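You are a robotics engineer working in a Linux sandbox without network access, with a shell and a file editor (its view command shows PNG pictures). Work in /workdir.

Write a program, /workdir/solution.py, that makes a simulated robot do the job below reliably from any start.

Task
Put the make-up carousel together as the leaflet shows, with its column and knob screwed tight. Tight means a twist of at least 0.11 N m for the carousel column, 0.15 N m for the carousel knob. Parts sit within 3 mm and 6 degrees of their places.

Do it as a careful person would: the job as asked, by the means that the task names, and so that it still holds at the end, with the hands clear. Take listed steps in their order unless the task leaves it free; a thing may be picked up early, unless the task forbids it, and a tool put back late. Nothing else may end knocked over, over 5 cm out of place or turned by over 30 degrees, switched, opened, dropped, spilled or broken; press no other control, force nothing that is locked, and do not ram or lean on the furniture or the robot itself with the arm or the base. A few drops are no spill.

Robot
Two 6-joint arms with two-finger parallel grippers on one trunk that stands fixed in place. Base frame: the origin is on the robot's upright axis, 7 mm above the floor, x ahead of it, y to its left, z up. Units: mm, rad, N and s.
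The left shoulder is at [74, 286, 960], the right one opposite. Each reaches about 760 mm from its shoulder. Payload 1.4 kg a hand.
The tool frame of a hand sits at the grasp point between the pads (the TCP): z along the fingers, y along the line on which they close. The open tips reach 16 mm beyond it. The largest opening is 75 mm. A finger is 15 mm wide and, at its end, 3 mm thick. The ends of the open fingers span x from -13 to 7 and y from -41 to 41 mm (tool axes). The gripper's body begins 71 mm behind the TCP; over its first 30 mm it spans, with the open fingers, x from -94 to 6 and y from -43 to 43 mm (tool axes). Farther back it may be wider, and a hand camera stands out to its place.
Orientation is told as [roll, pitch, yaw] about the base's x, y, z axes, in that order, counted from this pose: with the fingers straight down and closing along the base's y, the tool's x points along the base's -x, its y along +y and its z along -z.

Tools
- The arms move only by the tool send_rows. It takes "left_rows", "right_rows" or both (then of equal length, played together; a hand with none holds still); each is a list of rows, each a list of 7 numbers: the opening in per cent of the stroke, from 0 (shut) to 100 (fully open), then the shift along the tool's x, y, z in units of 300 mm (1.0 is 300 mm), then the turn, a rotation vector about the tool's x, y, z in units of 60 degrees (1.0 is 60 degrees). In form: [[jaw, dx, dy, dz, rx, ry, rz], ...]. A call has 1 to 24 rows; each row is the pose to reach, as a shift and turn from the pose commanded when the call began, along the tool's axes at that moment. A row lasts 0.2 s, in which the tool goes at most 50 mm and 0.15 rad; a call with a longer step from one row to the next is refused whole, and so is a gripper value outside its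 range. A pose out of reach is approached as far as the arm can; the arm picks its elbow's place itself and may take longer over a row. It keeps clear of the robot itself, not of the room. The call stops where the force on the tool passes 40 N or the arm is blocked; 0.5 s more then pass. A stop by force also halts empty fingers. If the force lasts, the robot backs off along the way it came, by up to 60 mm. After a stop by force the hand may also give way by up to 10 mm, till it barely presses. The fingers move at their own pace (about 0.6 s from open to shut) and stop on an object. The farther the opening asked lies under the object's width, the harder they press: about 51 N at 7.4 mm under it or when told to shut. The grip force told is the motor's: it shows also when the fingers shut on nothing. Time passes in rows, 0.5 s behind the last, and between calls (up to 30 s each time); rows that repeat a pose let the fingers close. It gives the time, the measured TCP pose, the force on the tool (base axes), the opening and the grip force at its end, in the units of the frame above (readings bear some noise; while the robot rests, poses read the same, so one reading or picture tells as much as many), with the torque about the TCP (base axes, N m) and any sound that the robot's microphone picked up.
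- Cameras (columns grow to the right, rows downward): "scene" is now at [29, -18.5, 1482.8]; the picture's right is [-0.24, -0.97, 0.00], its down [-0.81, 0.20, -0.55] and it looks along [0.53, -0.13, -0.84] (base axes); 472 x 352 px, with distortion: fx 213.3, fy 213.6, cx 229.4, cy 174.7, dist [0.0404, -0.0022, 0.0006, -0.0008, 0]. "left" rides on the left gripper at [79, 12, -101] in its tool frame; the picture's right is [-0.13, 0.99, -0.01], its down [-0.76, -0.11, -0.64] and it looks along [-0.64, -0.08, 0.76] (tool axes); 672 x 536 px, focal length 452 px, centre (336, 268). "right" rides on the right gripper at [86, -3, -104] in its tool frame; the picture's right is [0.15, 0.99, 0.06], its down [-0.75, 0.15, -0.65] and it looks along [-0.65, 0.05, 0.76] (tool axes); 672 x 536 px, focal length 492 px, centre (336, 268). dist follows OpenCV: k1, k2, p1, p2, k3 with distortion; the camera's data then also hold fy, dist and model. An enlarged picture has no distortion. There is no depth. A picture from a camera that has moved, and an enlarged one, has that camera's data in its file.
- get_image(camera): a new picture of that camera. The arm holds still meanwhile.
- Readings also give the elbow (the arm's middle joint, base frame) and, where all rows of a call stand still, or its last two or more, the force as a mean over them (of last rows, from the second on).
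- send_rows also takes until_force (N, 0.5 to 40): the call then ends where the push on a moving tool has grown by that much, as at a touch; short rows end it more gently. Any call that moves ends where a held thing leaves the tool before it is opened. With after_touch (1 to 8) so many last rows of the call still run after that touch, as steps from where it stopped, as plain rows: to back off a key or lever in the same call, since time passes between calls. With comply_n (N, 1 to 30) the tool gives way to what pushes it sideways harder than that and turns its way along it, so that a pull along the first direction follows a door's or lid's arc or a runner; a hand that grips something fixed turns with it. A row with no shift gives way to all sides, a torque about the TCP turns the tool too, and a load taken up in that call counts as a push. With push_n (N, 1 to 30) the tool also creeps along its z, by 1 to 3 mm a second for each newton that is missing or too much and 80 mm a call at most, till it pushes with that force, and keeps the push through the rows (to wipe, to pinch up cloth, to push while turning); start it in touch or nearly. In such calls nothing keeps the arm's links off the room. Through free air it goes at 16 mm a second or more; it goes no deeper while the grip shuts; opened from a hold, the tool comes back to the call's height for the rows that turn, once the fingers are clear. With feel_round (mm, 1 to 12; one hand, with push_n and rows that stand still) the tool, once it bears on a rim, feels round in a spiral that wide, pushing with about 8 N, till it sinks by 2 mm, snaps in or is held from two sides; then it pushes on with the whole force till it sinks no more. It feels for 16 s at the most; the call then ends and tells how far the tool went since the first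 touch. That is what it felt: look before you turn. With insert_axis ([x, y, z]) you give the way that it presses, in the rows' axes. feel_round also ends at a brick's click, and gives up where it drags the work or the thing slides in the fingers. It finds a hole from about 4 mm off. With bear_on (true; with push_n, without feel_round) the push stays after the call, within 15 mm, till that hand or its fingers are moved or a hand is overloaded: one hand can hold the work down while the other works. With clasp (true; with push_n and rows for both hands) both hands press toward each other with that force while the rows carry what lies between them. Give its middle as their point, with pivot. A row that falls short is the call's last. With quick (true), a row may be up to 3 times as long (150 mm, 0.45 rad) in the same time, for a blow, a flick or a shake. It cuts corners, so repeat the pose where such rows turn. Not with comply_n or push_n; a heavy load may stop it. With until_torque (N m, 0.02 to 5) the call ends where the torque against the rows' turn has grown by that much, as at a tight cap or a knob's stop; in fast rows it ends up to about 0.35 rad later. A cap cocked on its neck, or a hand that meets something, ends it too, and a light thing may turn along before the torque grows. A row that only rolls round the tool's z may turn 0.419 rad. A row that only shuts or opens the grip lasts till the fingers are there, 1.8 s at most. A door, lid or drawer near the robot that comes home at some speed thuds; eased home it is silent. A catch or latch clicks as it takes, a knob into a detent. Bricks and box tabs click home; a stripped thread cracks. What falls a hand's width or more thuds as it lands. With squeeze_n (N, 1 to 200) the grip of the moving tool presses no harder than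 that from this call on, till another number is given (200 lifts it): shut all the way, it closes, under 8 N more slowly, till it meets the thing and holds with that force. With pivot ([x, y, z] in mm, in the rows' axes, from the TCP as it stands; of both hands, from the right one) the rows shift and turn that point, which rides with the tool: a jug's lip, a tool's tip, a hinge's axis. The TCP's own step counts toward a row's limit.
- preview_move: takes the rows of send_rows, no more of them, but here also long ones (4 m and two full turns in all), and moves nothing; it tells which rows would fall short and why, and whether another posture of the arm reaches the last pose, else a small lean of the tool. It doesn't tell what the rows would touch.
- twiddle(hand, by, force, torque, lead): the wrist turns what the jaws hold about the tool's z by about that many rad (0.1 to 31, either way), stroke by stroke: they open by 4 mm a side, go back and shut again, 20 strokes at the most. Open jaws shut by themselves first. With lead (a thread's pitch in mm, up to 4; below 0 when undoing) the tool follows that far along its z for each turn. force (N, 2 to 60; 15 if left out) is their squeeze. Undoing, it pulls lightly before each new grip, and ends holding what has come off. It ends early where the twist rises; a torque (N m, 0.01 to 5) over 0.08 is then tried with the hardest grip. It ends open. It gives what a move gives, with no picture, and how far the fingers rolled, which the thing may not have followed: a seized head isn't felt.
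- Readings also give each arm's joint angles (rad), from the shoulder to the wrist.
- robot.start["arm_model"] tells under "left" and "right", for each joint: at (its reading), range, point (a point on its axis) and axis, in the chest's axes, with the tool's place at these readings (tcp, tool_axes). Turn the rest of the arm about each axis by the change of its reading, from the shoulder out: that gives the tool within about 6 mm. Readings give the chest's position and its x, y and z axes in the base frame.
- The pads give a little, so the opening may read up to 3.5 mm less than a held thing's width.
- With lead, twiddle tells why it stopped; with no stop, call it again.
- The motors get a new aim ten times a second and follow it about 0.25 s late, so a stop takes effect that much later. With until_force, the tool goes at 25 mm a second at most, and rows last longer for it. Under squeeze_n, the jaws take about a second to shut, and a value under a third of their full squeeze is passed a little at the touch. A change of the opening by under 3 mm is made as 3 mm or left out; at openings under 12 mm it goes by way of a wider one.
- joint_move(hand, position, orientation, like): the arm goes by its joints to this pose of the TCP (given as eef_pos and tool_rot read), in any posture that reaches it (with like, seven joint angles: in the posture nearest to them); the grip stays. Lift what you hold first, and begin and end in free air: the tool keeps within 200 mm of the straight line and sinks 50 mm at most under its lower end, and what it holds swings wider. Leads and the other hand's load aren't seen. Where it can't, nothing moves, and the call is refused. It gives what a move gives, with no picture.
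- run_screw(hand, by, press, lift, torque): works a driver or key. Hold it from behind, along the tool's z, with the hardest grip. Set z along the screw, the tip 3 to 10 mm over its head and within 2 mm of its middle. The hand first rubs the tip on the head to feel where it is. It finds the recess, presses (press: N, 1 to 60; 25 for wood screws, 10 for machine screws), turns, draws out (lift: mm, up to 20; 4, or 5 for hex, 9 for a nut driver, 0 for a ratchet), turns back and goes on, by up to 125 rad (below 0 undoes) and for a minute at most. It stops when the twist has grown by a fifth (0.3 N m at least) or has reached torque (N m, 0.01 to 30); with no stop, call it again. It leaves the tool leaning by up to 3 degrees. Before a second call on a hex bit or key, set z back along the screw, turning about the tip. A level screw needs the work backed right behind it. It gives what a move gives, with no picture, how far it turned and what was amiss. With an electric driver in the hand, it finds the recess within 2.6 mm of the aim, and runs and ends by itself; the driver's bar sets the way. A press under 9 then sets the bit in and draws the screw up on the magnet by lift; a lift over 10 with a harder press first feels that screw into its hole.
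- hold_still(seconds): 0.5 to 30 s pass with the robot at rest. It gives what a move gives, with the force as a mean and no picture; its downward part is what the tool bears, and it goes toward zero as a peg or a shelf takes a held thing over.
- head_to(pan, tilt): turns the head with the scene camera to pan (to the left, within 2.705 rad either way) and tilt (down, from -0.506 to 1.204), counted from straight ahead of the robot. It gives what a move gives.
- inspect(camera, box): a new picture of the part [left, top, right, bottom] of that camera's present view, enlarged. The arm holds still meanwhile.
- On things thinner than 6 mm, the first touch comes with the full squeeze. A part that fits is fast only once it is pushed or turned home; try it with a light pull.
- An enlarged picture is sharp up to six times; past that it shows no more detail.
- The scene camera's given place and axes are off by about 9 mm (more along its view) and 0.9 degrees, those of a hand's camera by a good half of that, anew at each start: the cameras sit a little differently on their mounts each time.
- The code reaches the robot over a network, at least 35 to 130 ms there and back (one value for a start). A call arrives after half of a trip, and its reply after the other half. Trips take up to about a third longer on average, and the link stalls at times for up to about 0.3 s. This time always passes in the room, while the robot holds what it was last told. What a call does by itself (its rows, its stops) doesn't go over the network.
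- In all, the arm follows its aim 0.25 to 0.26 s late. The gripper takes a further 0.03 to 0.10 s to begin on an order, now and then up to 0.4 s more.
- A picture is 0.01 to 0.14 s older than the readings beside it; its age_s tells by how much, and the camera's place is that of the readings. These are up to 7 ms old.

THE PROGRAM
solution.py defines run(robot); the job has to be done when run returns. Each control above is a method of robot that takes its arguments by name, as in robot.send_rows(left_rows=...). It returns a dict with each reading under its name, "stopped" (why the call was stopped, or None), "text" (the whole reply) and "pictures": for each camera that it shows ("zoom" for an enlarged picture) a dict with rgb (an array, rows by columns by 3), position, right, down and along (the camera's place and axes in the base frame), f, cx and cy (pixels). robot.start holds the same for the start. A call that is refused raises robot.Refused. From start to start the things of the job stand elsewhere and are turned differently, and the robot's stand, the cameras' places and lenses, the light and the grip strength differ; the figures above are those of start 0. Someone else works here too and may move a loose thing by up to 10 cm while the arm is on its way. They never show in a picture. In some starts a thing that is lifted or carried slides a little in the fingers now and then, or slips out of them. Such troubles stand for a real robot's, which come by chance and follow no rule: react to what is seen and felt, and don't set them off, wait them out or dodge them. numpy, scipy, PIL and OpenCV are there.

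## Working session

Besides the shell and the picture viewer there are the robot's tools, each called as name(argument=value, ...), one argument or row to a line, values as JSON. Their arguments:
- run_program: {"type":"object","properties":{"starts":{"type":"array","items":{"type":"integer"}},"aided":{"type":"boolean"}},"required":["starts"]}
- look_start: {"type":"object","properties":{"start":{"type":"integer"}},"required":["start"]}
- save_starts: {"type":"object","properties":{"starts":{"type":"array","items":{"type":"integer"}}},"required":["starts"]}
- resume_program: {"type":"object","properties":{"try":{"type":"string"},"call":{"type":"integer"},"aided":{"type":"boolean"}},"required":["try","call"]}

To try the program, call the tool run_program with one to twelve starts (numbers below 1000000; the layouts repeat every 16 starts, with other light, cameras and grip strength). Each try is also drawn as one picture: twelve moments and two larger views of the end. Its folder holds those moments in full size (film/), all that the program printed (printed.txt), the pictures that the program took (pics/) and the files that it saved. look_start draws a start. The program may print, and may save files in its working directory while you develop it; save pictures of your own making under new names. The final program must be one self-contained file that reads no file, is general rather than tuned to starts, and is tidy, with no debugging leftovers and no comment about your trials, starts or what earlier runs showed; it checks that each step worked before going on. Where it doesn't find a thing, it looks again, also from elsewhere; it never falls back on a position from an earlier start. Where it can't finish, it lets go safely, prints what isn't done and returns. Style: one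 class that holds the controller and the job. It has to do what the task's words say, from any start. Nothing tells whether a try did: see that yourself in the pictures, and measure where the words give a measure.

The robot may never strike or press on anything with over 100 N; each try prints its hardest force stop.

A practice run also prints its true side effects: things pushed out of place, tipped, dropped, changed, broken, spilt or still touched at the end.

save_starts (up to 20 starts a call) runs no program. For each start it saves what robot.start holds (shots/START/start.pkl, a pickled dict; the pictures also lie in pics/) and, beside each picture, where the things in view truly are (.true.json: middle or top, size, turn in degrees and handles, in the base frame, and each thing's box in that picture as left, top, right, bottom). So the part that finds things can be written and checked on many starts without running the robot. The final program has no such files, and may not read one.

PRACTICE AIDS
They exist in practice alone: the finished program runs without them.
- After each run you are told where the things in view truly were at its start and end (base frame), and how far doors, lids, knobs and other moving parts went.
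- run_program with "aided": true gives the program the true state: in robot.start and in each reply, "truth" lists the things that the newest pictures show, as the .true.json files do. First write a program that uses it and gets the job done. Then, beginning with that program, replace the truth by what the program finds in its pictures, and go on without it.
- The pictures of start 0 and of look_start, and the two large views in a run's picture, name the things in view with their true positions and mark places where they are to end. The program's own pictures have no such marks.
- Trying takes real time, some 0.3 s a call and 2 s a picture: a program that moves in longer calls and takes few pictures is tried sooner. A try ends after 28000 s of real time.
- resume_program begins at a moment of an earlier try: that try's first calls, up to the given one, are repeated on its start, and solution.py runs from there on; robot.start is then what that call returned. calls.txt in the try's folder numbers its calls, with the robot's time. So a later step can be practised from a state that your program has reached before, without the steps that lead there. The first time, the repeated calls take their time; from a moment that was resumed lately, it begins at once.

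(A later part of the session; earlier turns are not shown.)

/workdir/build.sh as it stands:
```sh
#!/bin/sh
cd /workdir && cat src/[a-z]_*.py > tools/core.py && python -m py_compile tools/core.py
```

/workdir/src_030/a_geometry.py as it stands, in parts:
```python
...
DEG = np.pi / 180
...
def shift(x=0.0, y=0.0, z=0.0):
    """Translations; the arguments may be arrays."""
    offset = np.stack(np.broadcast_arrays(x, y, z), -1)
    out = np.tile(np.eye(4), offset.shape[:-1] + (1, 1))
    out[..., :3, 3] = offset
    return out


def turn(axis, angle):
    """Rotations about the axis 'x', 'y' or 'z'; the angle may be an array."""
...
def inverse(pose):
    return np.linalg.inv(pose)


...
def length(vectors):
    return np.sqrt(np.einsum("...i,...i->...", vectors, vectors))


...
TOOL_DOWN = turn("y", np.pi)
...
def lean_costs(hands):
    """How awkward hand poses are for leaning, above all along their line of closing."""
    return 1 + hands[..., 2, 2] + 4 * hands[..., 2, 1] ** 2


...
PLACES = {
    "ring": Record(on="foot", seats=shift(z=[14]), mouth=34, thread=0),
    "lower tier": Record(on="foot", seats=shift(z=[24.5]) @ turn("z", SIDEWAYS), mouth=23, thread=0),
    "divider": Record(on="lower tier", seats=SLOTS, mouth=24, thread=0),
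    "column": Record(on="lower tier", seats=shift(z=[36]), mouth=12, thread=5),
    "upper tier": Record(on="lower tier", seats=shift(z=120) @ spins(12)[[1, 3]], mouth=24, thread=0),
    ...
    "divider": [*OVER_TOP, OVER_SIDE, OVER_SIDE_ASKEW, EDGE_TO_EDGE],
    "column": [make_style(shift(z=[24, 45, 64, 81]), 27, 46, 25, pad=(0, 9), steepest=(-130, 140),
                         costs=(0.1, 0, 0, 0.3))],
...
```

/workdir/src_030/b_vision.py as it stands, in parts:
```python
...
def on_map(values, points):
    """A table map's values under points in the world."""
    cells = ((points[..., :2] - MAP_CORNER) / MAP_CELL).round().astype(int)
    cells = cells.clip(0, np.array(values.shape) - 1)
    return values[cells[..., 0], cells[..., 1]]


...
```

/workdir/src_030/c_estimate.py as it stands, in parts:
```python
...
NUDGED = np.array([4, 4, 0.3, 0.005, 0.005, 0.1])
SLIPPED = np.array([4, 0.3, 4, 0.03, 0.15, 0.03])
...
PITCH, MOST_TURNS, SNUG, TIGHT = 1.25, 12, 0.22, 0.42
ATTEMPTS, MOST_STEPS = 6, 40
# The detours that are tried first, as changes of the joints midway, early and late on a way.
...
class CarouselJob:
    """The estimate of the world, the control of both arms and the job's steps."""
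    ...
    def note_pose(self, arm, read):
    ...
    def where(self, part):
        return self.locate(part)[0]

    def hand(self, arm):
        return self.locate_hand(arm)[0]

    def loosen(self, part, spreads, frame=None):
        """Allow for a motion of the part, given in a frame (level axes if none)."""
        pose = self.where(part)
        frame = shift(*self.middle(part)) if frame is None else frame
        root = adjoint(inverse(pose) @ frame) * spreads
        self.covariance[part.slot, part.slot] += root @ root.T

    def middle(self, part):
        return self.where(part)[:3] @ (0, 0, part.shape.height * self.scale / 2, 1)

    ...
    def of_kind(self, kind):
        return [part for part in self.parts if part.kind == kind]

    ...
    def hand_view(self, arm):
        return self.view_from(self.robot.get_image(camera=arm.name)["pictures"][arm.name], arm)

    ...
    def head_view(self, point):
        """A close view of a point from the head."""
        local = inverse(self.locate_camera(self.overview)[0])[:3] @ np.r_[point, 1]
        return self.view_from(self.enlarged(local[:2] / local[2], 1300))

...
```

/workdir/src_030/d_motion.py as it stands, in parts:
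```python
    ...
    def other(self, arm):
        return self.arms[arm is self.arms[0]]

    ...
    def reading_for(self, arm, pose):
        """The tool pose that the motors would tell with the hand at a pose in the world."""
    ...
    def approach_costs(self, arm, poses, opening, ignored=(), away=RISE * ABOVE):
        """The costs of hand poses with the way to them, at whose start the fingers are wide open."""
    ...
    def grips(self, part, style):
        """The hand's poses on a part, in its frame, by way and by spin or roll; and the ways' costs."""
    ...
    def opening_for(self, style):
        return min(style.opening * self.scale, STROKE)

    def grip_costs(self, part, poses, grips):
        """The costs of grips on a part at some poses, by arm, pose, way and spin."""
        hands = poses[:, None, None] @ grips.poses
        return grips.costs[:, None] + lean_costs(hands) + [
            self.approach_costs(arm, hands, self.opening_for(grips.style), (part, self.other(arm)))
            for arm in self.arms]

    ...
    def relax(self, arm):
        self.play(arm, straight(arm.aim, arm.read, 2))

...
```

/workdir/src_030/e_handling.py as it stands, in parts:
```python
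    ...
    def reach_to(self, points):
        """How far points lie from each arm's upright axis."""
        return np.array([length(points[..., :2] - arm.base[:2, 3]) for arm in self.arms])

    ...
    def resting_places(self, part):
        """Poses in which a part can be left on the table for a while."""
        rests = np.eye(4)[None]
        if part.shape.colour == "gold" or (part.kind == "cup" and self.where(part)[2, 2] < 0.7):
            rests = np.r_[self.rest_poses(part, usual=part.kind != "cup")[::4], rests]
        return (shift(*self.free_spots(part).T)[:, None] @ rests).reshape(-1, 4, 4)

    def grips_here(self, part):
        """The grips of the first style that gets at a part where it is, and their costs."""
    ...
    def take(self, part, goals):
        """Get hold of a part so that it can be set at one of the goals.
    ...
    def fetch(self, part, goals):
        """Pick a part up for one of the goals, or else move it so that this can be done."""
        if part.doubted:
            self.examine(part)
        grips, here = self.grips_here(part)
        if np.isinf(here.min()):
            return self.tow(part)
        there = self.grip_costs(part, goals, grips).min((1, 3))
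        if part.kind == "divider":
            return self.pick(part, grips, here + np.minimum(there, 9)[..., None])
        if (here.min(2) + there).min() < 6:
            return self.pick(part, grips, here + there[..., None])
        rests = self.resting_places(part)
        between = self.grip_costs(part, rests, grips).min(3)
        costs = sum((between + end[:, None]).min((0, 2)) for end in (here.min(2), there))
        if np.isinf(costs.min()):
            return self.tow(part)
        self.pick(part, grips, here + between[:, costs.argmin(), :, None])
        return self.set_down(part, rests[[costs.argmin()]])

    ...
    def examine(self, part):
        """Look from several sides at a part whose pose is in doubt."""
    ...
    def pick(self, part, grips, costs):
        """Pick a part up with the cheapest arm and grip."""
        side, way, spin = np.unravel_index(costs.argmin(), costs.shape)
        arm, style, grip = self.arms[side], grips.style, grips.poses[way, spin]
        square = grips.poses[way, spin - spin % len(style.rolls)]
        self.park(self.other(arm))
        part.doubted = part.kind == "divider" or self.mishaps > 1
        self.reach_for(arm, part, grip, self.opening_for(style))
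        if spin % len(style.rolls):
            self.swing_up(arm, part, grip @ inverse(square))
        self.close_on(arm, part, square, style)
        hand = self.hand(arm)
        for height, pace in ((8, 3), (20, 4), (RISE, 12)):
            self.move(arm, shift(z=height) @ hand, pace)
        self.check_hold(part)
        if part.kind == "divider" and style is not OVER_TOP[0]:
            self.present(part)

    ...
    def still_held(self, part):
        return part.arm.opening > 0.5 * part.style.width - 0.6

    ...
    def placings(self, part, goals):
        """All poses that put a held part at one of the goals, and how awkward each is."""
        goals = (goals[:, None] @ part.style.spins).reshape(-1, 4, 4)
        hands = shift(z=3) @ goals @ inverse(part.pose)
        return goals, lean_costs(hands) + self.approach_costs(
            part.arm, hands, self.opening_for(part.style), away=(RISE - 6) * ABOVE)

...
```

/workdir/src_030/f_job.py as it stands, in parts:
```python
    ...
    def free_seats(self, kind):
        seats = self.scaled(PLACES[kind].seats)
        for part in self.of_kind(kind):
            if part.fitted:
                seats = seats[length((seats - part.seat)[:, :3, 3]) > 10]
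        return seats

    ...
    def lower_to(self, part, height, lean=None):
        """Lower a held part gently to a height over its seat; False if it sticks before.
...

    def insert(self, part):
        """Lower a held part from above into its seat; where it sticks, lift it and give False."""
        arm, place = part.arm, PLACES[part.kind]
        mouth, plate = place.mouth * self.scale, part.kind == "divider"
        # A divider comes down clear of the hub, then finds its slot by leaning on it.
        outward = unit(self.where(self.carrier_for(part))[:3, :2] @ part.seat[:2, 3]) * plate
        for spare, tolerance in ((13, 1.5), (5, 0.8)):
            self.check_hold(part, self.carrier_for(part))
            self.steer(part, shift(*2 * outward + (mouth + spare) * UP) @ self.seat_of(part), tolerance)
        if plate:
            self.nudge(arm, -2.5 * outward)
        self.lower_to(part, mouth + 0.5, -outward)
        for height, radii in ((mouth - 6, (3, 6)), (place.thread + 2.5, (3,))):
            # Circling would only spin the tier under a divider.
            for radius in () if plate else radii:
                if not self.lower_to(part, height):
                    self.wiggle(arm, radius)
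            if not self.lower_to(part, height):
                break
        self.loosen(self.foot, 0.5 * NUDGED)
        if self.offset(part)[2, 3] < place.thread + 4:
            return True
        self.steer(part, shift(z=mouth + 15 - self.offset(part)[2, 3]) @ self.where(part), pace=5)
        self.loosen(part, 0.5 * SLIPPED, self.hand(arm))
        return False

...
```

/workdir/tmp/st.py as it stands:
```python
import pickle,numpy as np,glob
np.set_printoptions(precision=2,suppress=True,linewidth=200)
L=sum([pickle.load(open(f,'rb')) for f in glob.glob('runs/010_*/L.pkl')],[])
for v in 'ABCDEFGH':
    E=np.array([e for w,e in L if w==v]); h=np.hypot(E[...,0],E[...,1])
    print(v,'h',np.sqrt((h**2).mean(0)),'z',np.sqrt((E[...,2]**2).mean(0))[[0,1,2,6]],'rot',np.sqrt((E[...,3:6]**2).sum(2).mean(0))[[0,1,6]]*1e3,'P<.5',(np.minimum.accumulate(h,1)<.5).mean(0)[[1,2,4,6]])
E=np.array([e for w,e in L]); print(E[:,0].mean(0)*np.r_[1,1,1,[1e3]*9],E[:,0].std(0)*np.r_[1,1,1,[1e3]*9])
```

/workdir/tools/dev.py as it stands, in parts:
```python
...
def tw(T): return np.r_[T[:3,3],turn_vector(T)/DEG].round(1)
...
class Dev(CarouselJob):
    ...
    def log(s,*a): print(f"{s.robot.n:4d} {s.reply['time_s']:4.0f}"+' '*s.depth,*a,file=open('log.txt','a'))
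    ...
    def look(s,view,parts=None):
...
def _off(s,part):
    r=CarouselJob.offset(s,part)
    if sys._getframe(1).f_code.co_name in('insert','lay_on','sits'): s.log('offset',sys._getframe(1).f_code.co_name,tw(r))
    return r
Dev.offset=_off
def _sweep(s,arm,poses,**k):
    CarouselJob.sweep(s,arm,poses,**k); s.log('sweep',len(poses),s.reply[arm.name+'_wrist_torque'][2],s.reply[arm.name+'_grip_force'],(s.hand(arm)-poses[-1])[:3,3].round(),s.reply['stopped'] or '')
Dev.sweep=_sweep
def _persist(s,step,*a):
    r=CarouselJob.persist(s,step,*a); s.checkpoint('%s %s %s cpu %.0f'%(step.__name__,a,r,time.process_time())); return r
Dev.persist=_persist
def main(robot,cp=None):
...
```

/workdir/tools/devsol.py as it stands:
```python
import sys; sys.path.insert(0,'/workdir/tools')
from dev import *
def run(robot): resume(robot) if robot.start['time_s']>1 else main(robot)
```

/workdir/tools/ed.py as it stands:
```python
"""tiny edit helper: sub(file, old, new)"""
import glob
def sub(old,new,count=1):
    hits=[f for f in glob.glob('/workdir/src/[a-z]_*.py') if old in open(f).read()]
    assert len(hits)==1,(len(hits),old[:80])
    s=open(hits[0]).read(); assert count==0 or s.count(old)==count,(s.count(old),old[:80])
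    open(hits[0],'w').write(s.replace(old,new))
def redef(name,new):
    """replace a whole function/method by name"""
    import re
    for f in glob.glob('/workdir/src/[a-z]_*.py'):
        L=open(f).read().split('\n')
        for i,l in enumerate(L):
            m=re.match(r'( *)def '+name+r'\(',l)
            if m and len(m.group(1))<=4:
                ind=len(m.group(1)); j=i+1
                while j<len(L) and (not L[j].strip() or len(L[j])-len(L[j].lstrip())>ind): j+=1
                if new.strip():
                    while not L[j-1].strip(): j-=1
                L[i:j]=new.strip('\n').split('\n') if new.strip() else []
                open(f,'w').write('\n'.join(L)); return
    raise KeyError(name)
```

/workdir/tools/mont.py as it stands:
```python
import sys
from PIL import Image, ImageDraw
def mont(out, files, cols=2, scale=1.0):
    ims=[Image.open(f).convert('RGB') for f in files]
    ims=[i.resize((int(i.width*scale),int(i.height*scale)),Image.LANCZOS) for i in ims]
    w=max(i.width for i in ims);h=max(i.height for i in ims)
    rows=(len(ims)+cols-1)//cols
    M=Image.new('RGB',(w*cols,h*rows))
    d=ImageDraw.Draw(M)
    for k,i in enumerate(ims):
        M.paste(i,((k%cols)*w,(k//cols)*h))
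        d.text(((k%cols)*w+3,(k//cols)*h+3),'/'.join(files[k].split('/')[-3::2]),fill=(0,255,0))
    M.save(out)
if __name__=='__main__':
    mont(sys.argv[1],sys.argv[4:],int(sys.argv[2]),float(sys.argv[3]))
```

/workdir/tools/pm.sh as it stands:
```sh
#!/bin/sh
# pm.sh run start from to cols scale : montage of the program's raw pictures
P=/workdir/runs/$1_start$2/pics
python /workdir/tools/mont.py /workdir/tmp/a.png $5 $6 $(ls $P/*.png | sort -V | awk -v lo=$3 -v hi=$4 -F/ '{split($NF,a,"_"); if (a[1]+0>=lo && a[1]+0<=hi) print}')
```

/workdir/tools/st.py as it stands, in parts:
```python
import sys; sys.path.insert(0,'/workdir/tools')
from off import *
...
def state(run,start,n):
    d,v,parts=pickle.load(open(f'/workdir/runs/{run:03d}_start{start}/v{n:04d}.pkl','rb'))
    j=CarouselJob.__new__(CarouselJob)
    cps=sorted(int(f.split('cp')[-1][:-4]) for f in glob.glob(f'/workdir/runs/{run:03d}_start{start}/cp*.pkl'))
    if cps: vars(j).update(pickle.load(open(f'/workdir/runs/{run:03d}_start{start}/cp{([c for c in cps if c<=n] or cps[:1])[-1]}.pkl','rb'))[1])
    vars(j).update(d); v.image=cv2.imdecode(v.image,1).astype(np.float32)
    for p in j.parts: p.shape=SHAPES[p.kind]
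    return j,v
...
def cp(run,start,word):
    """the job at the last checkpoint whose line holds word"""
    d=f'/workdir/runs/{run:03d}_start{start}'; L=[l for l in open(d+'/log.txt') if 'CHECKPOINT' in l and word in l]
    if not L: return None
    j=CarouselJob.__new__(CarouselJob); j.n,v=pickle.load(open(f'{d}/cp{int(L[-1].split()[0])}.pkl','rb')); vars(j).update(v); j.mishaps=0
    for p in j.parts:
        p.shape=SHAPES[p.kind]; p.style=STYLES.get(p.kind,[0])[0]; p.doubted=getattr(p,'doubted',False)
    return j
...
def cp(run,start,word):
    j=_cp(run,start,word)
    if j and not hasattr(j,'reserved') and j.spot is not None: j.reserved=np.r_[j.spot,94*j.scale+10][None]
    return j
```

View /workdir/tmp/a.png

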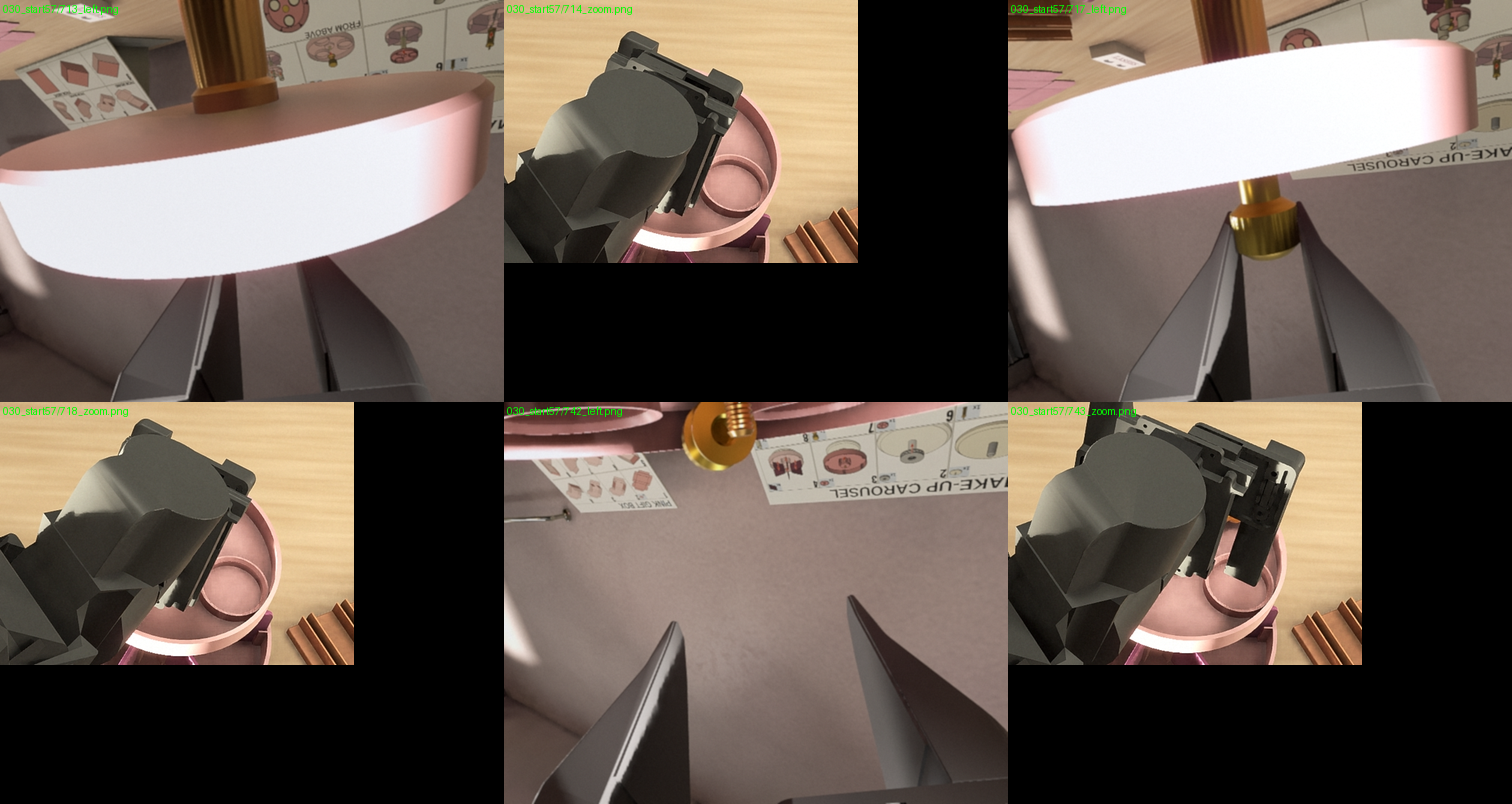

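```bash
cd /workdir && grep -A5 "^def lean_costs" src/a_geometry.py; grep -A4 "^def backed_off" src/a_geometry.py; echo held-unseen; grep -h -o "[a-z]*\*![0-9]*" runs/028_start*/log.txt | sed 's/[0-9]*$//' | sort | uniq -c; for k in column knob cup "upper tier" "lower tier" ring divider; do echo "$k: lay_on $(cat runs/028_start*/log.txt | grep -c " lay_on $k") insert $(cat runs/028_start*/log.txt | grep -c "insert $k") set_down $(cat runs/028_start*/log.txt | grep -c "set_down $k")"; done; grep -h -A14 "insert column" runs/028_start*/log.txt | grep "offset insert" | sed 's/.*offset insert//' | tr -s ' ' | tr '\n' ' '; echo;  grep -h -A14 "insert knob" runs/028_start*/log.txt | grep "offset insert" | sed 's/.*offset insert//' | tr -s ' '| tr '\n' ' '
```

```text
def lean_costs(hands):
    """How awkward hand poses are for leaning, above all along their line of closing."""
    return 1 + hands[..., 2, 2] + 4 * hands[..., 2, 1] ** 2


def ball_gaps(balls, others):
def backed_off(hand, away):
    """Hand poses, drawn away by (up, back): square to their line of closing, and along the fingers."""
    closing = hand[..., :3, 1]
    out = hand.copy()
    out[..., :3, 3] += away[0] * unit(UP - closing * closing[..., 2:]) - away[1] * hand[..., :3, 2]
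held-unseen
column: lay_on 12 insert 12 set_down 7
knob: lay_on 13 insert 12 set_down 8
cup: lay_on 33 insert 33 set_down 1
upper tier: lay_on 13 insert 12 set_down 0
lower tier: lay_on 12 insert 12 set_down 0
ring: lay_on 12 insert 12 set_down 5
divider: lay_on 74 insert 76 set_down 0
 [ 0.2 -0.1 4.6 0.1 -0.1 0.1]  [ 0. -0.3 4.7 0.1 0.1 0.1]  [ 0.5 0. 5.1 -0.2 -0.1 0.1]  [ 0.2 0.5 4. 0. -0. -0.7]  [-0.3 -0.7 5.5 -0.3 -0.1 -0.1]  [-0. -0.1 5.9 -0.1 -0.1 -0.2]  [ 0.4 -0.5 3.6 0.4 -0.1 0.3]  [ 2. 0.7 3.5 0.4 -1.4 0.3]  [ 0.2 0.6 5.1 0.1 -0.2 -0.1]  [-0.1 -0.2 3.7 0.1 -0.2 -0.3]  [ 4.1 0.4 5.3 0.4 -1.7 0.2]  [ 0.6 -0.4 5.9 -0.3 -0.4 0.1] 
 [ 1.5 0.6 8. 0.6 -1. -0.3]  [11.5 -1.4 7.2 -0.7 -5.2 0.8]  [ 0.6 0.1 6.9 0.1 -0.6 0.1]  [ 6.4 -0.7 7.3 -0.2 -5.2 -0.8]  [ 1.7 -0.1 7.5 0.3 -0.7 -0.3]  [ 0.5 -1.5 8.4 -0.6 -0.3 0.7]  [ 2.6 0.2 8.3 0.4 -1.8 0.6]  [-0.5 -0.2 6.8 0. -0.4 0. ]  [ 2.8 2.5 6.3 1.8 -1.3 -0.9]  [ 2.7 -0.3 6.9 -0.2 -1.1 0.4]  [ 0.1 -0.7 8.4 -0. -0.7 -0.2]  [ 3.1 -2.6 8.3 -2.6 -1.9 0.8] 
```

```bash
cd /workdir && cat > tools/ins.py <<'EOF'
import sys,re; sys.path.insert(0,'/workdir/tools')
from st import *
run=int(sys.argv[1])
for kind in sys.argv[2:]:
  for d in sorted(glob.glob(f'/workdir/runs/{run:03d}_start*')):
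    start=int(d.split('start')[-1]); L=open(d+'/log.txt').read().split('\n')
    for i,l in enumerate(L):
        if l.endswith('insert '+kind):
            k=next((k for k in range(i,len(L)) if 'offset insert' in L[k] or 'offset sits' in L[k]),None)
            if k is None: continue
            looks=[x for x in L[i:k] if ' look ' in x]
            j,v=state(run,start,int(looks[min(3,len(looks)-1)].split()[0])); p=[p for p in j.parts if p.arm][0]; H=j.hand(p.arm)
            print(kind[:3],start,p.arm.name[0],'tilt %4.0f'%np.degrees(np.arctan2(-H[2,0],-H[2,2])),'reach %.0f'%j.reach_to(H[:3,3])[int(p.arm.side<0)],'J',p.arm.joints[1:5].round(1),'calls',int(L[k].split()[0])-int(looks[min(3,len(looks)-1)].split()[0]),'wig',sum('wiggle' in x for x in L[i:k]),re.sub(' +',' ',re.split('offset \w+',L[k])[1]))
EOF
python tools/ins.py 28 column knob;
```

```text
col 11 l tilt   83 reach 557 J [ 0.8  1.5 -0.4 -1.2] calls 10 wig 0  [ 0.2 -0.1 4.6 0.1 -0.1 0.1]
col 14 r tilt   90 reach 518 J [ 0.9  1.6 -1.  -1.2] calls 5 wig 0  [ 0. -0.3 4.7 0.1 0.1 0.1]
col 18 r tilt  -39 reach 422 J [0.6 1.4 1.2 0.7] calls 5 wig 0  [ 0.5 0. 5.1 -0.2 -0.1 0.1]
col 19 l tilt   70 reach 510 J [0.7 1.4 0.4 1.1] calls 10 wig 0  [ 0.2 0.5 4. 0. -0. -0.7]
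col 20 r tilt   89 reach 473 J [ 0.8  1.9 -1.   1.3] calls 4 wig 0  [-0.3 -0.7 5.5 -0.3 -0.1 -0.1]
col 22 r tilt   69 reach 444 J [ 0.5  1.7  0.3 -1.1] calls 5 wig 0  [-0. -0.1 5.9 -0.1 -0.1 -0.2]
col 24 r tilt  -50 reach 402 J [ 0.7  1.3  1.3 -0.9] calls 7 wig 0  [ 0.4 -0.5 3.6 0.4 -0.1 0.3]
col 26 r tilt  -50 reach 443 J [ 0.7  1.5  0.9 -0.9] calls 17 wig 1  [ 2. 0.7 3.5 0.4 -1.4 0.3]
col 28 r tilt   80 reach 381 J [ 0.4  1.9  0.6 -1.4] calls 8 wig 0  [ 0.2 0.6 5.1 0.1 -0.2 -0.1]
col 29 l tilt  -40 reach 513 J [0.8 0.9 1.3 0.7] calls 16 wig 0  [-0.1 -0.2 3.7 0.1 -0.2 -0.3]
col 32 r tilt  -50 reach 418 J [ 0.6  1.6  0.9 -0.9] calls 10 wig 1  [ 4.1 0.4 5.3 0.4 -1.7 0.2]
col 7 l tilt   90 reach 553 J [ 0.9  1.6 -0.9 -1.1] calls 8 wig 0  [ 0.6 -0.4 5.9 -0.3 -0.4 0.1]
kno 11 r tilt   90 reach 492 J [ 0.5  1.9 -0.8  1.1] calls 9 wig 1  [ 1.5 0.6 8. 0.6 -1. -0.3]
kno 14 l tilt   59 reach 409 J [ 0.3  1.6  0.8 -1. ] calls 18 wig 2  [11.5 -1.4 7.2 -0.7 -5.2 0.8]
kno 18 r tilt   80 reach 415 J [ 0.3  1.8  0.3 -1.3] calls 7 wig 0  [ 0.6 0.1 6.9 0.1 -0.6 0.1]
kno 19 r tilt  -50 reach 412 J [ 0.5  1.4  1.2 -0.9] calls 20 wig 2  [ 6.4 -0.7 7.3 -0.2 -5.2 -0.8]
kno 20 r tilt  -39 reach 475 J [ 0.7  1.1  1.3 -0.7] calls 14 wig 0  [ 1.7 -0.1 7.5 0.3 -0.7 -0.3]
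kno 22 r tilt   89 reach 443 J [ 0.5  2.  -0.8 -1.4] calls 13 wig 0  [ 0.5 -1.5 8.4 -0.6 -0.3 0.7]
kno 24 r tilt  -50 reach 403 J [0.4 1.5 1.1 0.9] calls 15 wig 1  [ 2.6 0.2 8.3 0.4 -1.8 0.6]
kno 26 l tilt  -40 reach 504 J [0.8 0.9 1.3 0.7] calls 16 wig 0  [-0.5 -0.2 6.8 0. -0.4 0. ]
kno 28 l tilt   90 reach 553 J [ 0.7  1.7 -0.9  1. ] calls 15 wig 1  [ 2.8 2.5 6.3 1.8 -1.3 -0.9]
kno 29 l tilt   70 reach 510 J [ 0.4  1.6  0.2 -0.8] calls 9 wig 1  [ 2.7 -0.3 6.9 -0.2 -1.1 0.4]
kno 32 r tilt  -40 reach 416 J [ 0.4  1.4  1.2 -0.7] calls 6 wig 0  [ 0.1 -0.7 8.4 -0. -0.7 -0.2]
kno 7 l tilt   91 reach 552 J [ 0.6  1.6 -0.7 -1. ] calls 20 wig 1  [ 3.1 -2.6 8.3 -2.6 -1.9 0.8]/workdir/tools/ins.py:13: SyntaxWarning: invalid escape sequence '\w'
  print(kind[:3],start,p.arm.name[0],'tilt %4.0f'%np.degrees(np.arctan2(-H[2,0],-H[2,2])),'reach %.0f'%j.reach_to(H[:3,3])[int(p.arm.side<0)],'J',p.arm.joints[1:5].round(1),'calls',int(L[k].split()[0])-int(looks[min(3,len(looks)-1)].split()[0]),'wig',sum('wiggle' in x for x in L[i:k]),re.sub(' +',' ',re.split('offset \w+',L[k])[1]))
```

```bash
cd /workdir && sed -i "s/re.split('offset \\\\w+'/re.split(r'offset \\\\w+'/" tools/ins.py && cat > tmp/e17.py <<'EOF'
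import sys; sys.path.insert(0,'/workdir/tools')
from ed import *
sub('''

def ball_gaps(balls, others):''','''

def sight_costs(hands):
    """How far hand poses are from letting the hand's camera look at the fingertips aslant from above."""
    return 25 * np.maximum(abs(np.arctan2(-hands[..., 2, 0], -hands[..., 2, 2]) - 10 * DEG) - 15 * DEG, 0)


def ball_gaps(balls, others):''')
redef('grip_costs','''
    def holding_costs(self, part, poses, hands):
        """How awkward it is to hold a part so; the way onto a stud has to be well in sight."""
        return lean_costs(hands) + sight_costs(hands) * (part.shape.colour == "gold") * (poses[..., 2, 3] > 40)

    def grip_costs(self, part, poses, grips):
        """The costs of grips on a part at some poses, by arm, pose, way and spin."""
        hands = poses[:, None, None] @ grips.poses
        return grips.costs[:, None] + self.holding_costs(part, poses[:, None, None], hands) + [
            self.approach_costs(arm, hands, self.opening_for(grips.style), (part, self.other(arm)))
            for arm in self.arms]
''')
sub('''        return goals, lean_costs(hands) + self.approach_costs(''','''        return goals, self.holding_costs(part, goals, hands) + self.approach_costs(''')
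sub('''(here.min(2) + there).min() < 6:''','''(here.min(2) + there).min() < there.min() + 6:''')
sub('''        self.loosen(self.foot, 0.5 * NUDGED)
        if self.offset(part)[2, 3] < place.thread + 4:
            return True
''','''        self.loosen(self.foot, 0.5 * NUDGED)
        if self.offset(part)[2, 3] < place.thread + 4 and (not place.thread or self.on_stud(part)):
            return True
''')
sub('''    def insert(self, part):''','''    def on_stud(self, part):
        """Look whether a held part has come down round its stud, and hasn't swung aside in the fingers."""
        self.relax(part.arm)
        self.loosen(part, SLIPPED, self.hand(part.arm))
        self.look(self.hand_view(part.arm))
        offset = self.offset(part)
        return part.seen is not False and length(offset[:2, 3]) < 4 and offset[2, 2] > np.cos(8 * DEG) and (
            offset[2, 3] < PLACES[part.kind].thread + 4)

    def insert(self, part):''')
sub('27, 46, 25, pad=(0, 9)','27, 46, 40, pad=(0, 9)',2)
EOF
python tmp/e17.py && ./build.sh && python - <<'EOF'
import re
s=open('/workdir/tools/dev.py').read()
s=s.replace("in('insert','lay_on','sits')","in('insert','lay_on','sits','on_stud')")
s=s.replace("Dev.offset=_off\n","""Dev.offset=_off
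def _lower(s,part,height,*a):
    r=CarouselJob.lower_to(s,part,height,*a)
    if part.kind!='divider' or not r: s.log('lowered %.1f'%height,r,tw(CarouselJob.offset(s,part))[:5],(part.arm.aim-part.arm.read)[:3,3].round())
    return r
Dev.lower_to=_lower
""")
open('/workdir/tools/dev.py','w').write(s)
EOF
cat > tmp/h2.py <<'EOF'
import sys,re; sys.path.insert(0,'/workdir/tools')
from st import *
import time
class Stop(Exception): pass
tilt=lambda H: np.degrees(np.arctan2(-H[2,0],-H[2,2])).round()
for start in (7,14,18,28,11,26,19,20,22,24,29,32):
  for word,kind in (("lay_on ('divider',)",'column'),("lay_on ('upper tier',)",'knob')):
    j=cp(28,start,word); part=j.of_kind(kind)[0]; out=[]
    def pick(part,grips,costs):
        side,way,spin=np.unravel_index(costs.argmin(),costs.shape); arm=j.arms[side]; g=grips.poses[way,spin]
        H=j.where(part)@g; out.append(f'pick {arm.name[0]} t{tilt(H):.0f} c{costs.min():.1f}')
        j.note_pose(arm,j.reading_for(arm,shift(z=65)@H)); part.arm=arm; part.pose=inverse(g); part.style=grips.style
        o=j.other(arm); j.note_pose(o,shift(170,560*o.side,1000)@turn('z',65*DEG*o.side)@TOOL_DOWN)
    def set_down(part,goals):
        goals,c=j.placings(part,goals); G=goals[c.argmin()]; out.append(f'down {G[:2,3].round()} up{G[2,2]:.0f} t{tilt(G@inverse(part.pose)):.0f} c{c.min():.1f} rim{on_map(j.table_room,G[None,:3,3])[0]:.0f}'); part.arm=None; part.pose=G
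    def tow(part): out.append('tow'); raise Stop
    j.pick,j.set_down,j.tow=pick,set_down,tow
    goals=j.where(j.lower)@j.free_seats(kind); t=time.time()
    try:
        j.take(part,goals); G,c=j.placings(part,goals); out.append(f'place t{tilt(G[c.argmin()]@inverse(part.pose)):.0f} c{c.min():.1f}')
    except (Stop,RuntimeError) as e: out.append(str(e))
    print(start,kind[:3],'; '.join(out),'%.1fs'%(time.time()-t))
EOF
python tmp/h2.py 2>&1 | cut -c1-200
```

```text
7 col pick l t0 c0.7; down [590.   5.] up0 t0 c0.6 rim222; pick l t20 c0.8; down [590.   5.] up0 t20 c0.4 rim222; pick l t20 c0.8; down [590.   5.] up0 t20 c0.4 rim222; pick l t20 c0.8; down [590.   5
7 kno pick l t10 c0.0; down [446. 169.] up0 t10 c0.0 rim66; pick l t-30 c0.8; down [450. 190.] up1 t60 c0.6 rim68; pick r t40 c0.6; down [ 460. -250.] up1 t40 c0.2 rim98; pick r t20 c0.4; place t20 c0
14 col pick l t23 c0.2; down [441. 440.] up0 t20 c0.1 rim98; pick l t40 c0.6; down [450. 390.] up1 t-50 c0.4 rim147; pick l t0 c0.0; place t0 c0.0 3.5s
14 kno pick l t10 c0.0; down [457. 281.] up0 t10 c0.0 rim167; pick l t0 c0.0; down [457. 281.] up0 t0 c0.0 rim167; pick l t0 c0.0; down [457. 281.] up0 t0 c0.0 rim167; pick l t0 c0.0; down [457. 281.]
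18 col pick l t20 c0.2; down [491. 171.] up0 t20 c0.1 rim81; pick r t50 c0.6; down [ 520. -460.] up1 t-40 c0.2 rim174; pick r t10 c0.0; place t10 c0.0 3.0s
18 kno pick r t30 c0.4; down [ 445. -247.] up0 t30 c0.1 rim109; pick r t-10 c0.5; down [478.  53.] up0 t-10 c0.5 rim86; pick r t50 c0.6; down [460.  60.] up1 t-40 c0.2 rim67; pick r t20 c0.1; place t2
28 col pick l t20 c0.1; down [580.  12.] up0 t20 c0.1 rim222; pick r t40 c0.6; down [ 530. -470.] up1 t-50 c0.4 rim222; pick r t20 c0.1; place t20 c0.1 2.8s
28 kno pick r t50 c0.9; down [400.  30.] up0 t50 c0.4 rim41; pick r t10 c0.2; down [ 526. -240.] up0 t10 c0.2 rim216; pick r t10 c0.1; down [439.  23.] up0 t10 c0.0 rim82; pick r t50 c0.6; down [420. 
11 col tow;  0.0s
11 kno pick r t10 c0.0; down [ 481. -442.] up0 t10 c0.0 rim81; pick r t50 c0.6; down [ 470. -460.] up1 t-40 c0.2 rim72; pick r t30 c2.4; place t30 c2.3 0.8s
26 col pick r t10 c0.1; down [ 431. -501.] up0 t10 c0.0 rim60; pick r t40 c0.6; down [ 440. -450.] up1 t-50 c0.4 rim72; pick r t10 c0.0; place t10 c0.0 3.0s
26 kno tow;  0.0s
19 col tow;  0.0s
19 kno pick r t50 c0.8; down [ 480. -300.] up1 t-40 c0.2 rim172; pick r t20 c0.1; place t20 c0.1 0.8s
20 col pick r t0 c0.0; down [ 516. -344.] up0 t0 c0.0 rim102; pick r t40 c0.6; down [ 490. -390.] up1 t-50 c0.4 rim68; pick r t20 c0.1; place t20 c0.1 2.9s
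20 kno pick l t-0 c0.0; down [419. 127.] up0 t0 c0.0 rim75; pick r t50 c0.6; down [ 490. -390.] up1 t-40 c0.2 rim67; pick r t20 c0.2; place t20 c0.1 1.1s
22 col pick r t30 c1.4; down [550.  63.] up0 t30 c1.0 rim201; pick l t-30 c0.8; down [560. 120.] up1 t60 c0.5 rim213; pick l t20 c0.5; place t20 c0.3 2.9s
22 kno pick l t10 c0.0; down [441. 138.] up0 t10 c0.0 rim93; pick r t50 c0.6; down [ 410. -500.] up1 t-40 c0.2 rim66; pick r t20 c0.2; place t20 c0.1 1.0s
24 col pick r t39 c0.6; down [ 390. -400.] up1 t-50 c0.4 rim81; pick r t10 c0.1; place t10 c0.0 2.0s
24 kno tow;  0.0s
29 col pick l t50 c1.7; down [510. 110.] up1 t-40 c0.2 rim147; pick l t20 c0.8; place t20 c0.6 1.8s
29 kno pick l t21 c0.3; down [456. 279.] up0 t20 c0.1 rim64; pick l t-30 c1.5; down [410.  90.] up1 t60 c1.3 rim52; pick r t20 c0.4; place t20 c0.2 1.1s
32 col pick r t40 c0.6; down [ 490. -470.] up1 t-50 c0.4 rim182; pick r t20 c0.1; place t20 c0.1 1.5s
32 kno tow;  0.0s
```

```bash
cd /workdir && cat > tmp/e18.py <<'EOF'
import sys; sys.path.insert(0,'/workdir/tools')
from ed import *
redef('fetch','''
    def fetch(self, part, goals):
        """Pick a part up for one of the goals, or else move it so that this can be done."""
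        if part.doubted:
            self.examine(part)
        grips, here = self.grips_here(part)
        if np.isinf(here.min()):
            return self.tow(part)
        onward = there = self.grip_costs(part, goals, grips).min((1, 3))
        if part.kind == "divider":
            return self.pick(part, grips, here + np.minimum(there, 9)[..., None])
        if (here.min(2) + there).min() < there.min() + 6:
            return self.pick(part, grips, here + there[..., None])
        rests = self.resting_places(part)
        between = self.grip_costs(part, rests, grips).min(3)
        for _ in range(3):
            ahead = (between + onward[:, None]).min((0, 2))
            onward = np.minimum(there, (between + ahead[:, None]).min(1) + 6)
        costs = (between + here.min(2)[:, None]).min((0, 2)) + ahead
        if np.isinf(costs.min()):
            return self.tow(part)
        self.pick(part, grips, here + between[:, costs.argmin(), :, None])
        return self.set_down(part, rests[[costs.argmin()]])
''')
EOF
python tmp/e18.py && ./build.sh && python tmp/h2.py 2>&1 | sed 's/pick //g; s/down //g; s/  */ /g' | cut -c1-170
```

```text
7 col l t0 c0.7; [590. 5.] up0 t0 c0.6 rim222; r t50 c2.0; [ 474. -260.] up0 t50 c0.4 rim117; r t10 c0.0; [ 520. -205.] up0 t10 c0.0 rim159; r t-20 c1.8; [ 530. -260.] up
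7 kno l t10 c0.0; [446. 169.] up0 t10 c0.0 rim66; l t-30 c0.8; [450. 190.] up1 t60 c0.6 rim68; r t40 c0.6; [ 460. -250.] up1 t40 c0.2 rim98; r t20 c0.4; place t20 c0.3 1.
14 col l t23 c0.2; [441. 440.] up0 t20 c0.1 rim98; l t40 c0.6; [450. 390.] up1 t-50 c0.4 rim147; l t0 c0.0; place t0 c0.0 2.9s
14 kno l t10 c0.0; [457. 281.] up0 t10 c0.0 rim167; l t0 c0.0; [470. 283.] up0 t0 c0.0 rim182; l t50 c0.7; [460. 300.] up1 t-40 c0.2 rim174; l t20 c0.1; place t20 c0.1 1.
18 col l t20 c0.2; [491. 171.] up0 t20 c0.1 rim81; r t50 c0.6; [ 520. -460.] up1 t-40 c0.2 rim174; r t10 c0.0; place t10 c0.0 3.0s
18 kno r t40 c1.4; [470. 43.] up0 t40 c0.7 rim82; l t50 c0.6; [460. 60.] up1 t-40 c0.2 rim67; r t20 c0.1; place t20 c0.1 1.1s
28 col l t20 c0.1; [580. 12.] up0 t20 c0.1 rim222; r t40 c0.6; [ 530. -470.] up1 t-50 c0.4 rim222; r t20 c0.1; place t20 c0.1 2.9s
28 kno r t50 c1.0; [405. 43.] up0 t50 c0.5 rim45; r t10 c0.2; [439. 23.] up0 t10 c0.0 rim82; r t50 c0.6; [420. 30.] up1 t-40 c0.2 rim62; r t20 c0.1; place t20 c0.1 1.6s
11 col tow; 0.0s
11 kno r t10 c0.0; [ 481. -442.] up0 t10 c0.0 rim81; r t50 c0.6; [ 470. -460.] up1 t-40 c0.2 rim72; r t30 c2.4; place t30 c2.3 0.9s
26 col r t10 c0.1; [ 431. -501.] up0 t10 c0.0 rim60; r t40 c0.6; [ 440. -450.] up1 t-50 c0.4 rim72; r t10 c0.0; place t10 c0.0 3.1s
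26 kno tow; 0.0s
19 col tow; 0.0s
19 kno r t50 c0.8; [ 480. -300.] up1 t-40 c0.2 rim172; r t20 c0.1; place t20 c0.1 0.8s
20 col r t0 c0.0; [ 481. -442.] up0 t0 c0.0 rim51; r t40 c0.6; [ 490. -390.] up1 t-50 c0.4 rim68; r t20 c0.1; place t20 c0.1 3.0s
20 kno l t-0 c0.0; [419. 127.] up0 t0 c0.0 rim75; r t50 c0.6; [ 490. -390.] up1 t-40 c0.2 rim67; r t20 c0.2; place t20 c0.1 1.1s
22 col r t30 c0.5; [ 560. -327.] up0 t30 c0.1 rim216; r t-20 c1.1; [480. 120.] up1 t70 c0.7 rim132; l t20 c0.5; place t20 c0.3 2.9s
22 kno l t10 c0.0; [441. 138.] up0 t10 c0.0 rim93; r t50 c0.6; [ 410. -500.] up1 t-40 c0.2 rim66; r t20 c0.2; place t20 c0.1 1.0s
24 col r t39 c0.6; [ 390. -400.] up1 t-50 c0.4 rim81; r t10 c0.1; place t10 c0.0 2.0s
24 kno tow; 0.0s
29 col l t50 c1.7; [510. 110.] up1 t-40 c0.2 rim147; l t20 c0.8; place t20 c0.6 1.9s
29 kno l t21 c0.3; [456. 279.] up0 t20 c0.1 rim64; l t-30 c1.5; [410. 90.] up1 t60 c1.3 rim52; r t20 c0.4; place t20 c0.2 1.1s
32 col r t40 c0.6; [ 490. -470.] up1 t-50 c0.4 rim182; r t20 c0.1; place t20 c0.1 1.5s
32 kno tow; 0.0s
```

```bash
cd /workdir && cat > tmp/e19.py <<'EOF'
import sys; sys.path.insert(0,'/workdir/tools')
from ed import *
redef('sight_costs','''
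def sight_costs(hands):
    """How badly hand poses show what is under the fingertips.

    An upright hand's own camera sees it aslant, and a level hand leaves it to the head's view.
    """
    tilts = np.degrees(np.arctan2(-hands[..., 2, 0], -hands[..., 2, 2]))
    return np.interp(tilts, (-35, -10, 25, 50, 65, 75), (20, 0, 0, 20, 20, 7))
''')
redef('fetch','''
    def fetch(self, part, goals):
        """Pick a part up for one of the goals, or else move it so that this can be done."""
        if part.doubted:
            self.examine(part)
        grips, here = self.grips_here(part)
        if np.isinf(here.min()):
            return self.tow(part)
        onward = there = self.grip_costs(part, goals, grips).min((1, 3))
        if part.kind == "divider":
            return self.pick(part, grips, here + np.minimum(there, 9)[..., None])
        rests = self.resting_places(part)
        between = self.grip_costs(part, rests, grips).min(3)
        for _ in range(3):
            ahead = (between + onward[:, None]).min((0, 2)) + REGRASP_COST
            onward = np.minimum(there, (between + ahead[:, None]).min(1))
        costs = (between + here.min(2)[:, None]).min((0, 2)) + ahead
        if (here.min(2) + there).min() < costs.min():
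            return self.pick(part, grips, here + there[..., None])
        if np.isinf(costs.min()):
            return self.tow(part)
        self.pick(part, grips, here + between[:, costs.argmin(), :, None])
        return self.set_down(part, rests[[costs.argmin()]])
''')
sub('ATTEMPTS, MOST_STEPS = 6, 40','ATTEMPTS, MOST_STEPS, REGRASP_COST = 6, 40, 6')
redef('check_hold','''
    def check_hold(self, part, carrier=None, slip=0.1):
        """See that a part still sits in the fingers, and how; and how it stands to its carrier."""
        if not self.still_held(part):
            raise RuntimeError(f"the {part.kind} slipped out of the fingers")
        self.loosen(part, slip * SLIPPED, self.hand(part.arm))
        self.look(self.hand_view(part.arm))
        part_seen, carrier_seen = part.seen, carrier and carrier.seen
        self.look(self.head_view(self.middle(part)), [part, carrier] if carrier else [part])
        if carrier and carrier.seen is False and not carrier_seen:
            raise RuntimeError(f"the {carrier.kind} isn't where it should be")
        if {part_seen, part.seen} - {None} == {False} and part.kind != "divider":
            raise RuntimeError(f"the {part.kind} has shifted in the fingers")
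''')
redef('on_stud','''
    def on_stud(self, part):
        """Look whether a held part has come down round its stud, and hasn't swung aside in the fingers."""
        self.relax(part.arm)
        self.check_hold(part, self.lower, slip=1)
        offset = shift(z=-PLACES[part.kind].thread) @ self.offset(part)
        return length(offset[:3, 3]) < 5 and offset[2, 2] > np.cos(8 * DEG)
''')
EOF
python tmp/e19.py && ./build.sh && python tmp/h2.py 2>&1 | sed -E 's/pick //g; s/down \[[^]]*\] //g; s/ rim[0-9]*//g; s/  */ /g' | cut -c1-170
```

```text
7 col l t0 c8.2; place t90 c8.0 1.0s
7 kno l t0 c8.7; place t90 c8.0 0.4s
14 col r t3 c8.6; place t90 c8.1 1.2s
14 kno l t10 c0.0; up0 t10 c0.0; r t-10 c7.8; place t80 c7.8 0.9s
18 col l t20 c0.2; up0 t20 c0.1; r t50 c0.6; up1 t-40 c0.2; r t10 c0.0; place t10 c0.0 3.8s
18 kno r t40 c1.4; up0 t40 c0.7; l t50 c0.6; up1 t-40 c0.2; r t20 c0.1; place t20 c0.1 1.3s
28 col r t-10 c9.7; place t80 c8.3 1.2s
28 kno r t50 c0.9; up0 t50 c0.4; l t0 c8.1; place t90 c8.0 0.8s
11 col tow; 0.0s
11 kno r t-0 c8.7; place t90 c8.2 0.4s
26 col r t10 c0.1; up0 t10 c0.0; r t40 c0.6; up1 t-50 c0.4; r t10 c0.0; place t10 c0.0 3.6s
26 kno tow; 0.0s
19 col tow; 0.0s
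19 kno r t50 c0.8; up1 t-40 c0.2; r t20 c0.1; place t20 c0.1 1.1s
20 col r t0 c8.4; place t90 c8.4 1.2s
20 kno l t-0 c0.0; up0 t0 c0.0; r t50 c0.6; up1 t-40 c0.2; r t20 c0.2; place t20 c0.1 1.3s
22 col r t30 c0.5; up0 t30 c0.1; r t-20 c1.1; up1 t70 c0.7; l t20 c0.5; place t20 c0.3 3.5s
22 kno r t-0 c9.0; place t90 c8.5 0.4s
24 col r t39 c0.6; up1 t-50 c0.4; r t10 c0.1; place t10 c0.0 3.0s
24 kno tow; 0.0s
29 col l t50 c1.7; up1 t-40 c0.2; l t20 c0.8; place t20 c0.6 2.7s
29 kno l t21 c0.3; up0 t20 c0.1; l t-10 c7.8; place t80 c7.8 0.8s
32 col r t40 c0.6; up1 t-50 c0.4; r t20 c0.1; place t20 c0.1 2.2s
32 kno tow; 0.0s
```

```bash
cd /workdir && python - <<'EOF'
import sys; sys.path.insert(0,'/workdir/tools')
from ed import *
sub('''        if {part_seen, part.seen} - {None} == {False} and part.kind != "divider":''','''        if carrier and {part_seen, part.seen} - {None} == {False} and part.kind != "divider":''')
EOF
./build.sh && cp -r src src_031 && cp tools/devsol.py solution.py
```

```text
(no output)
```

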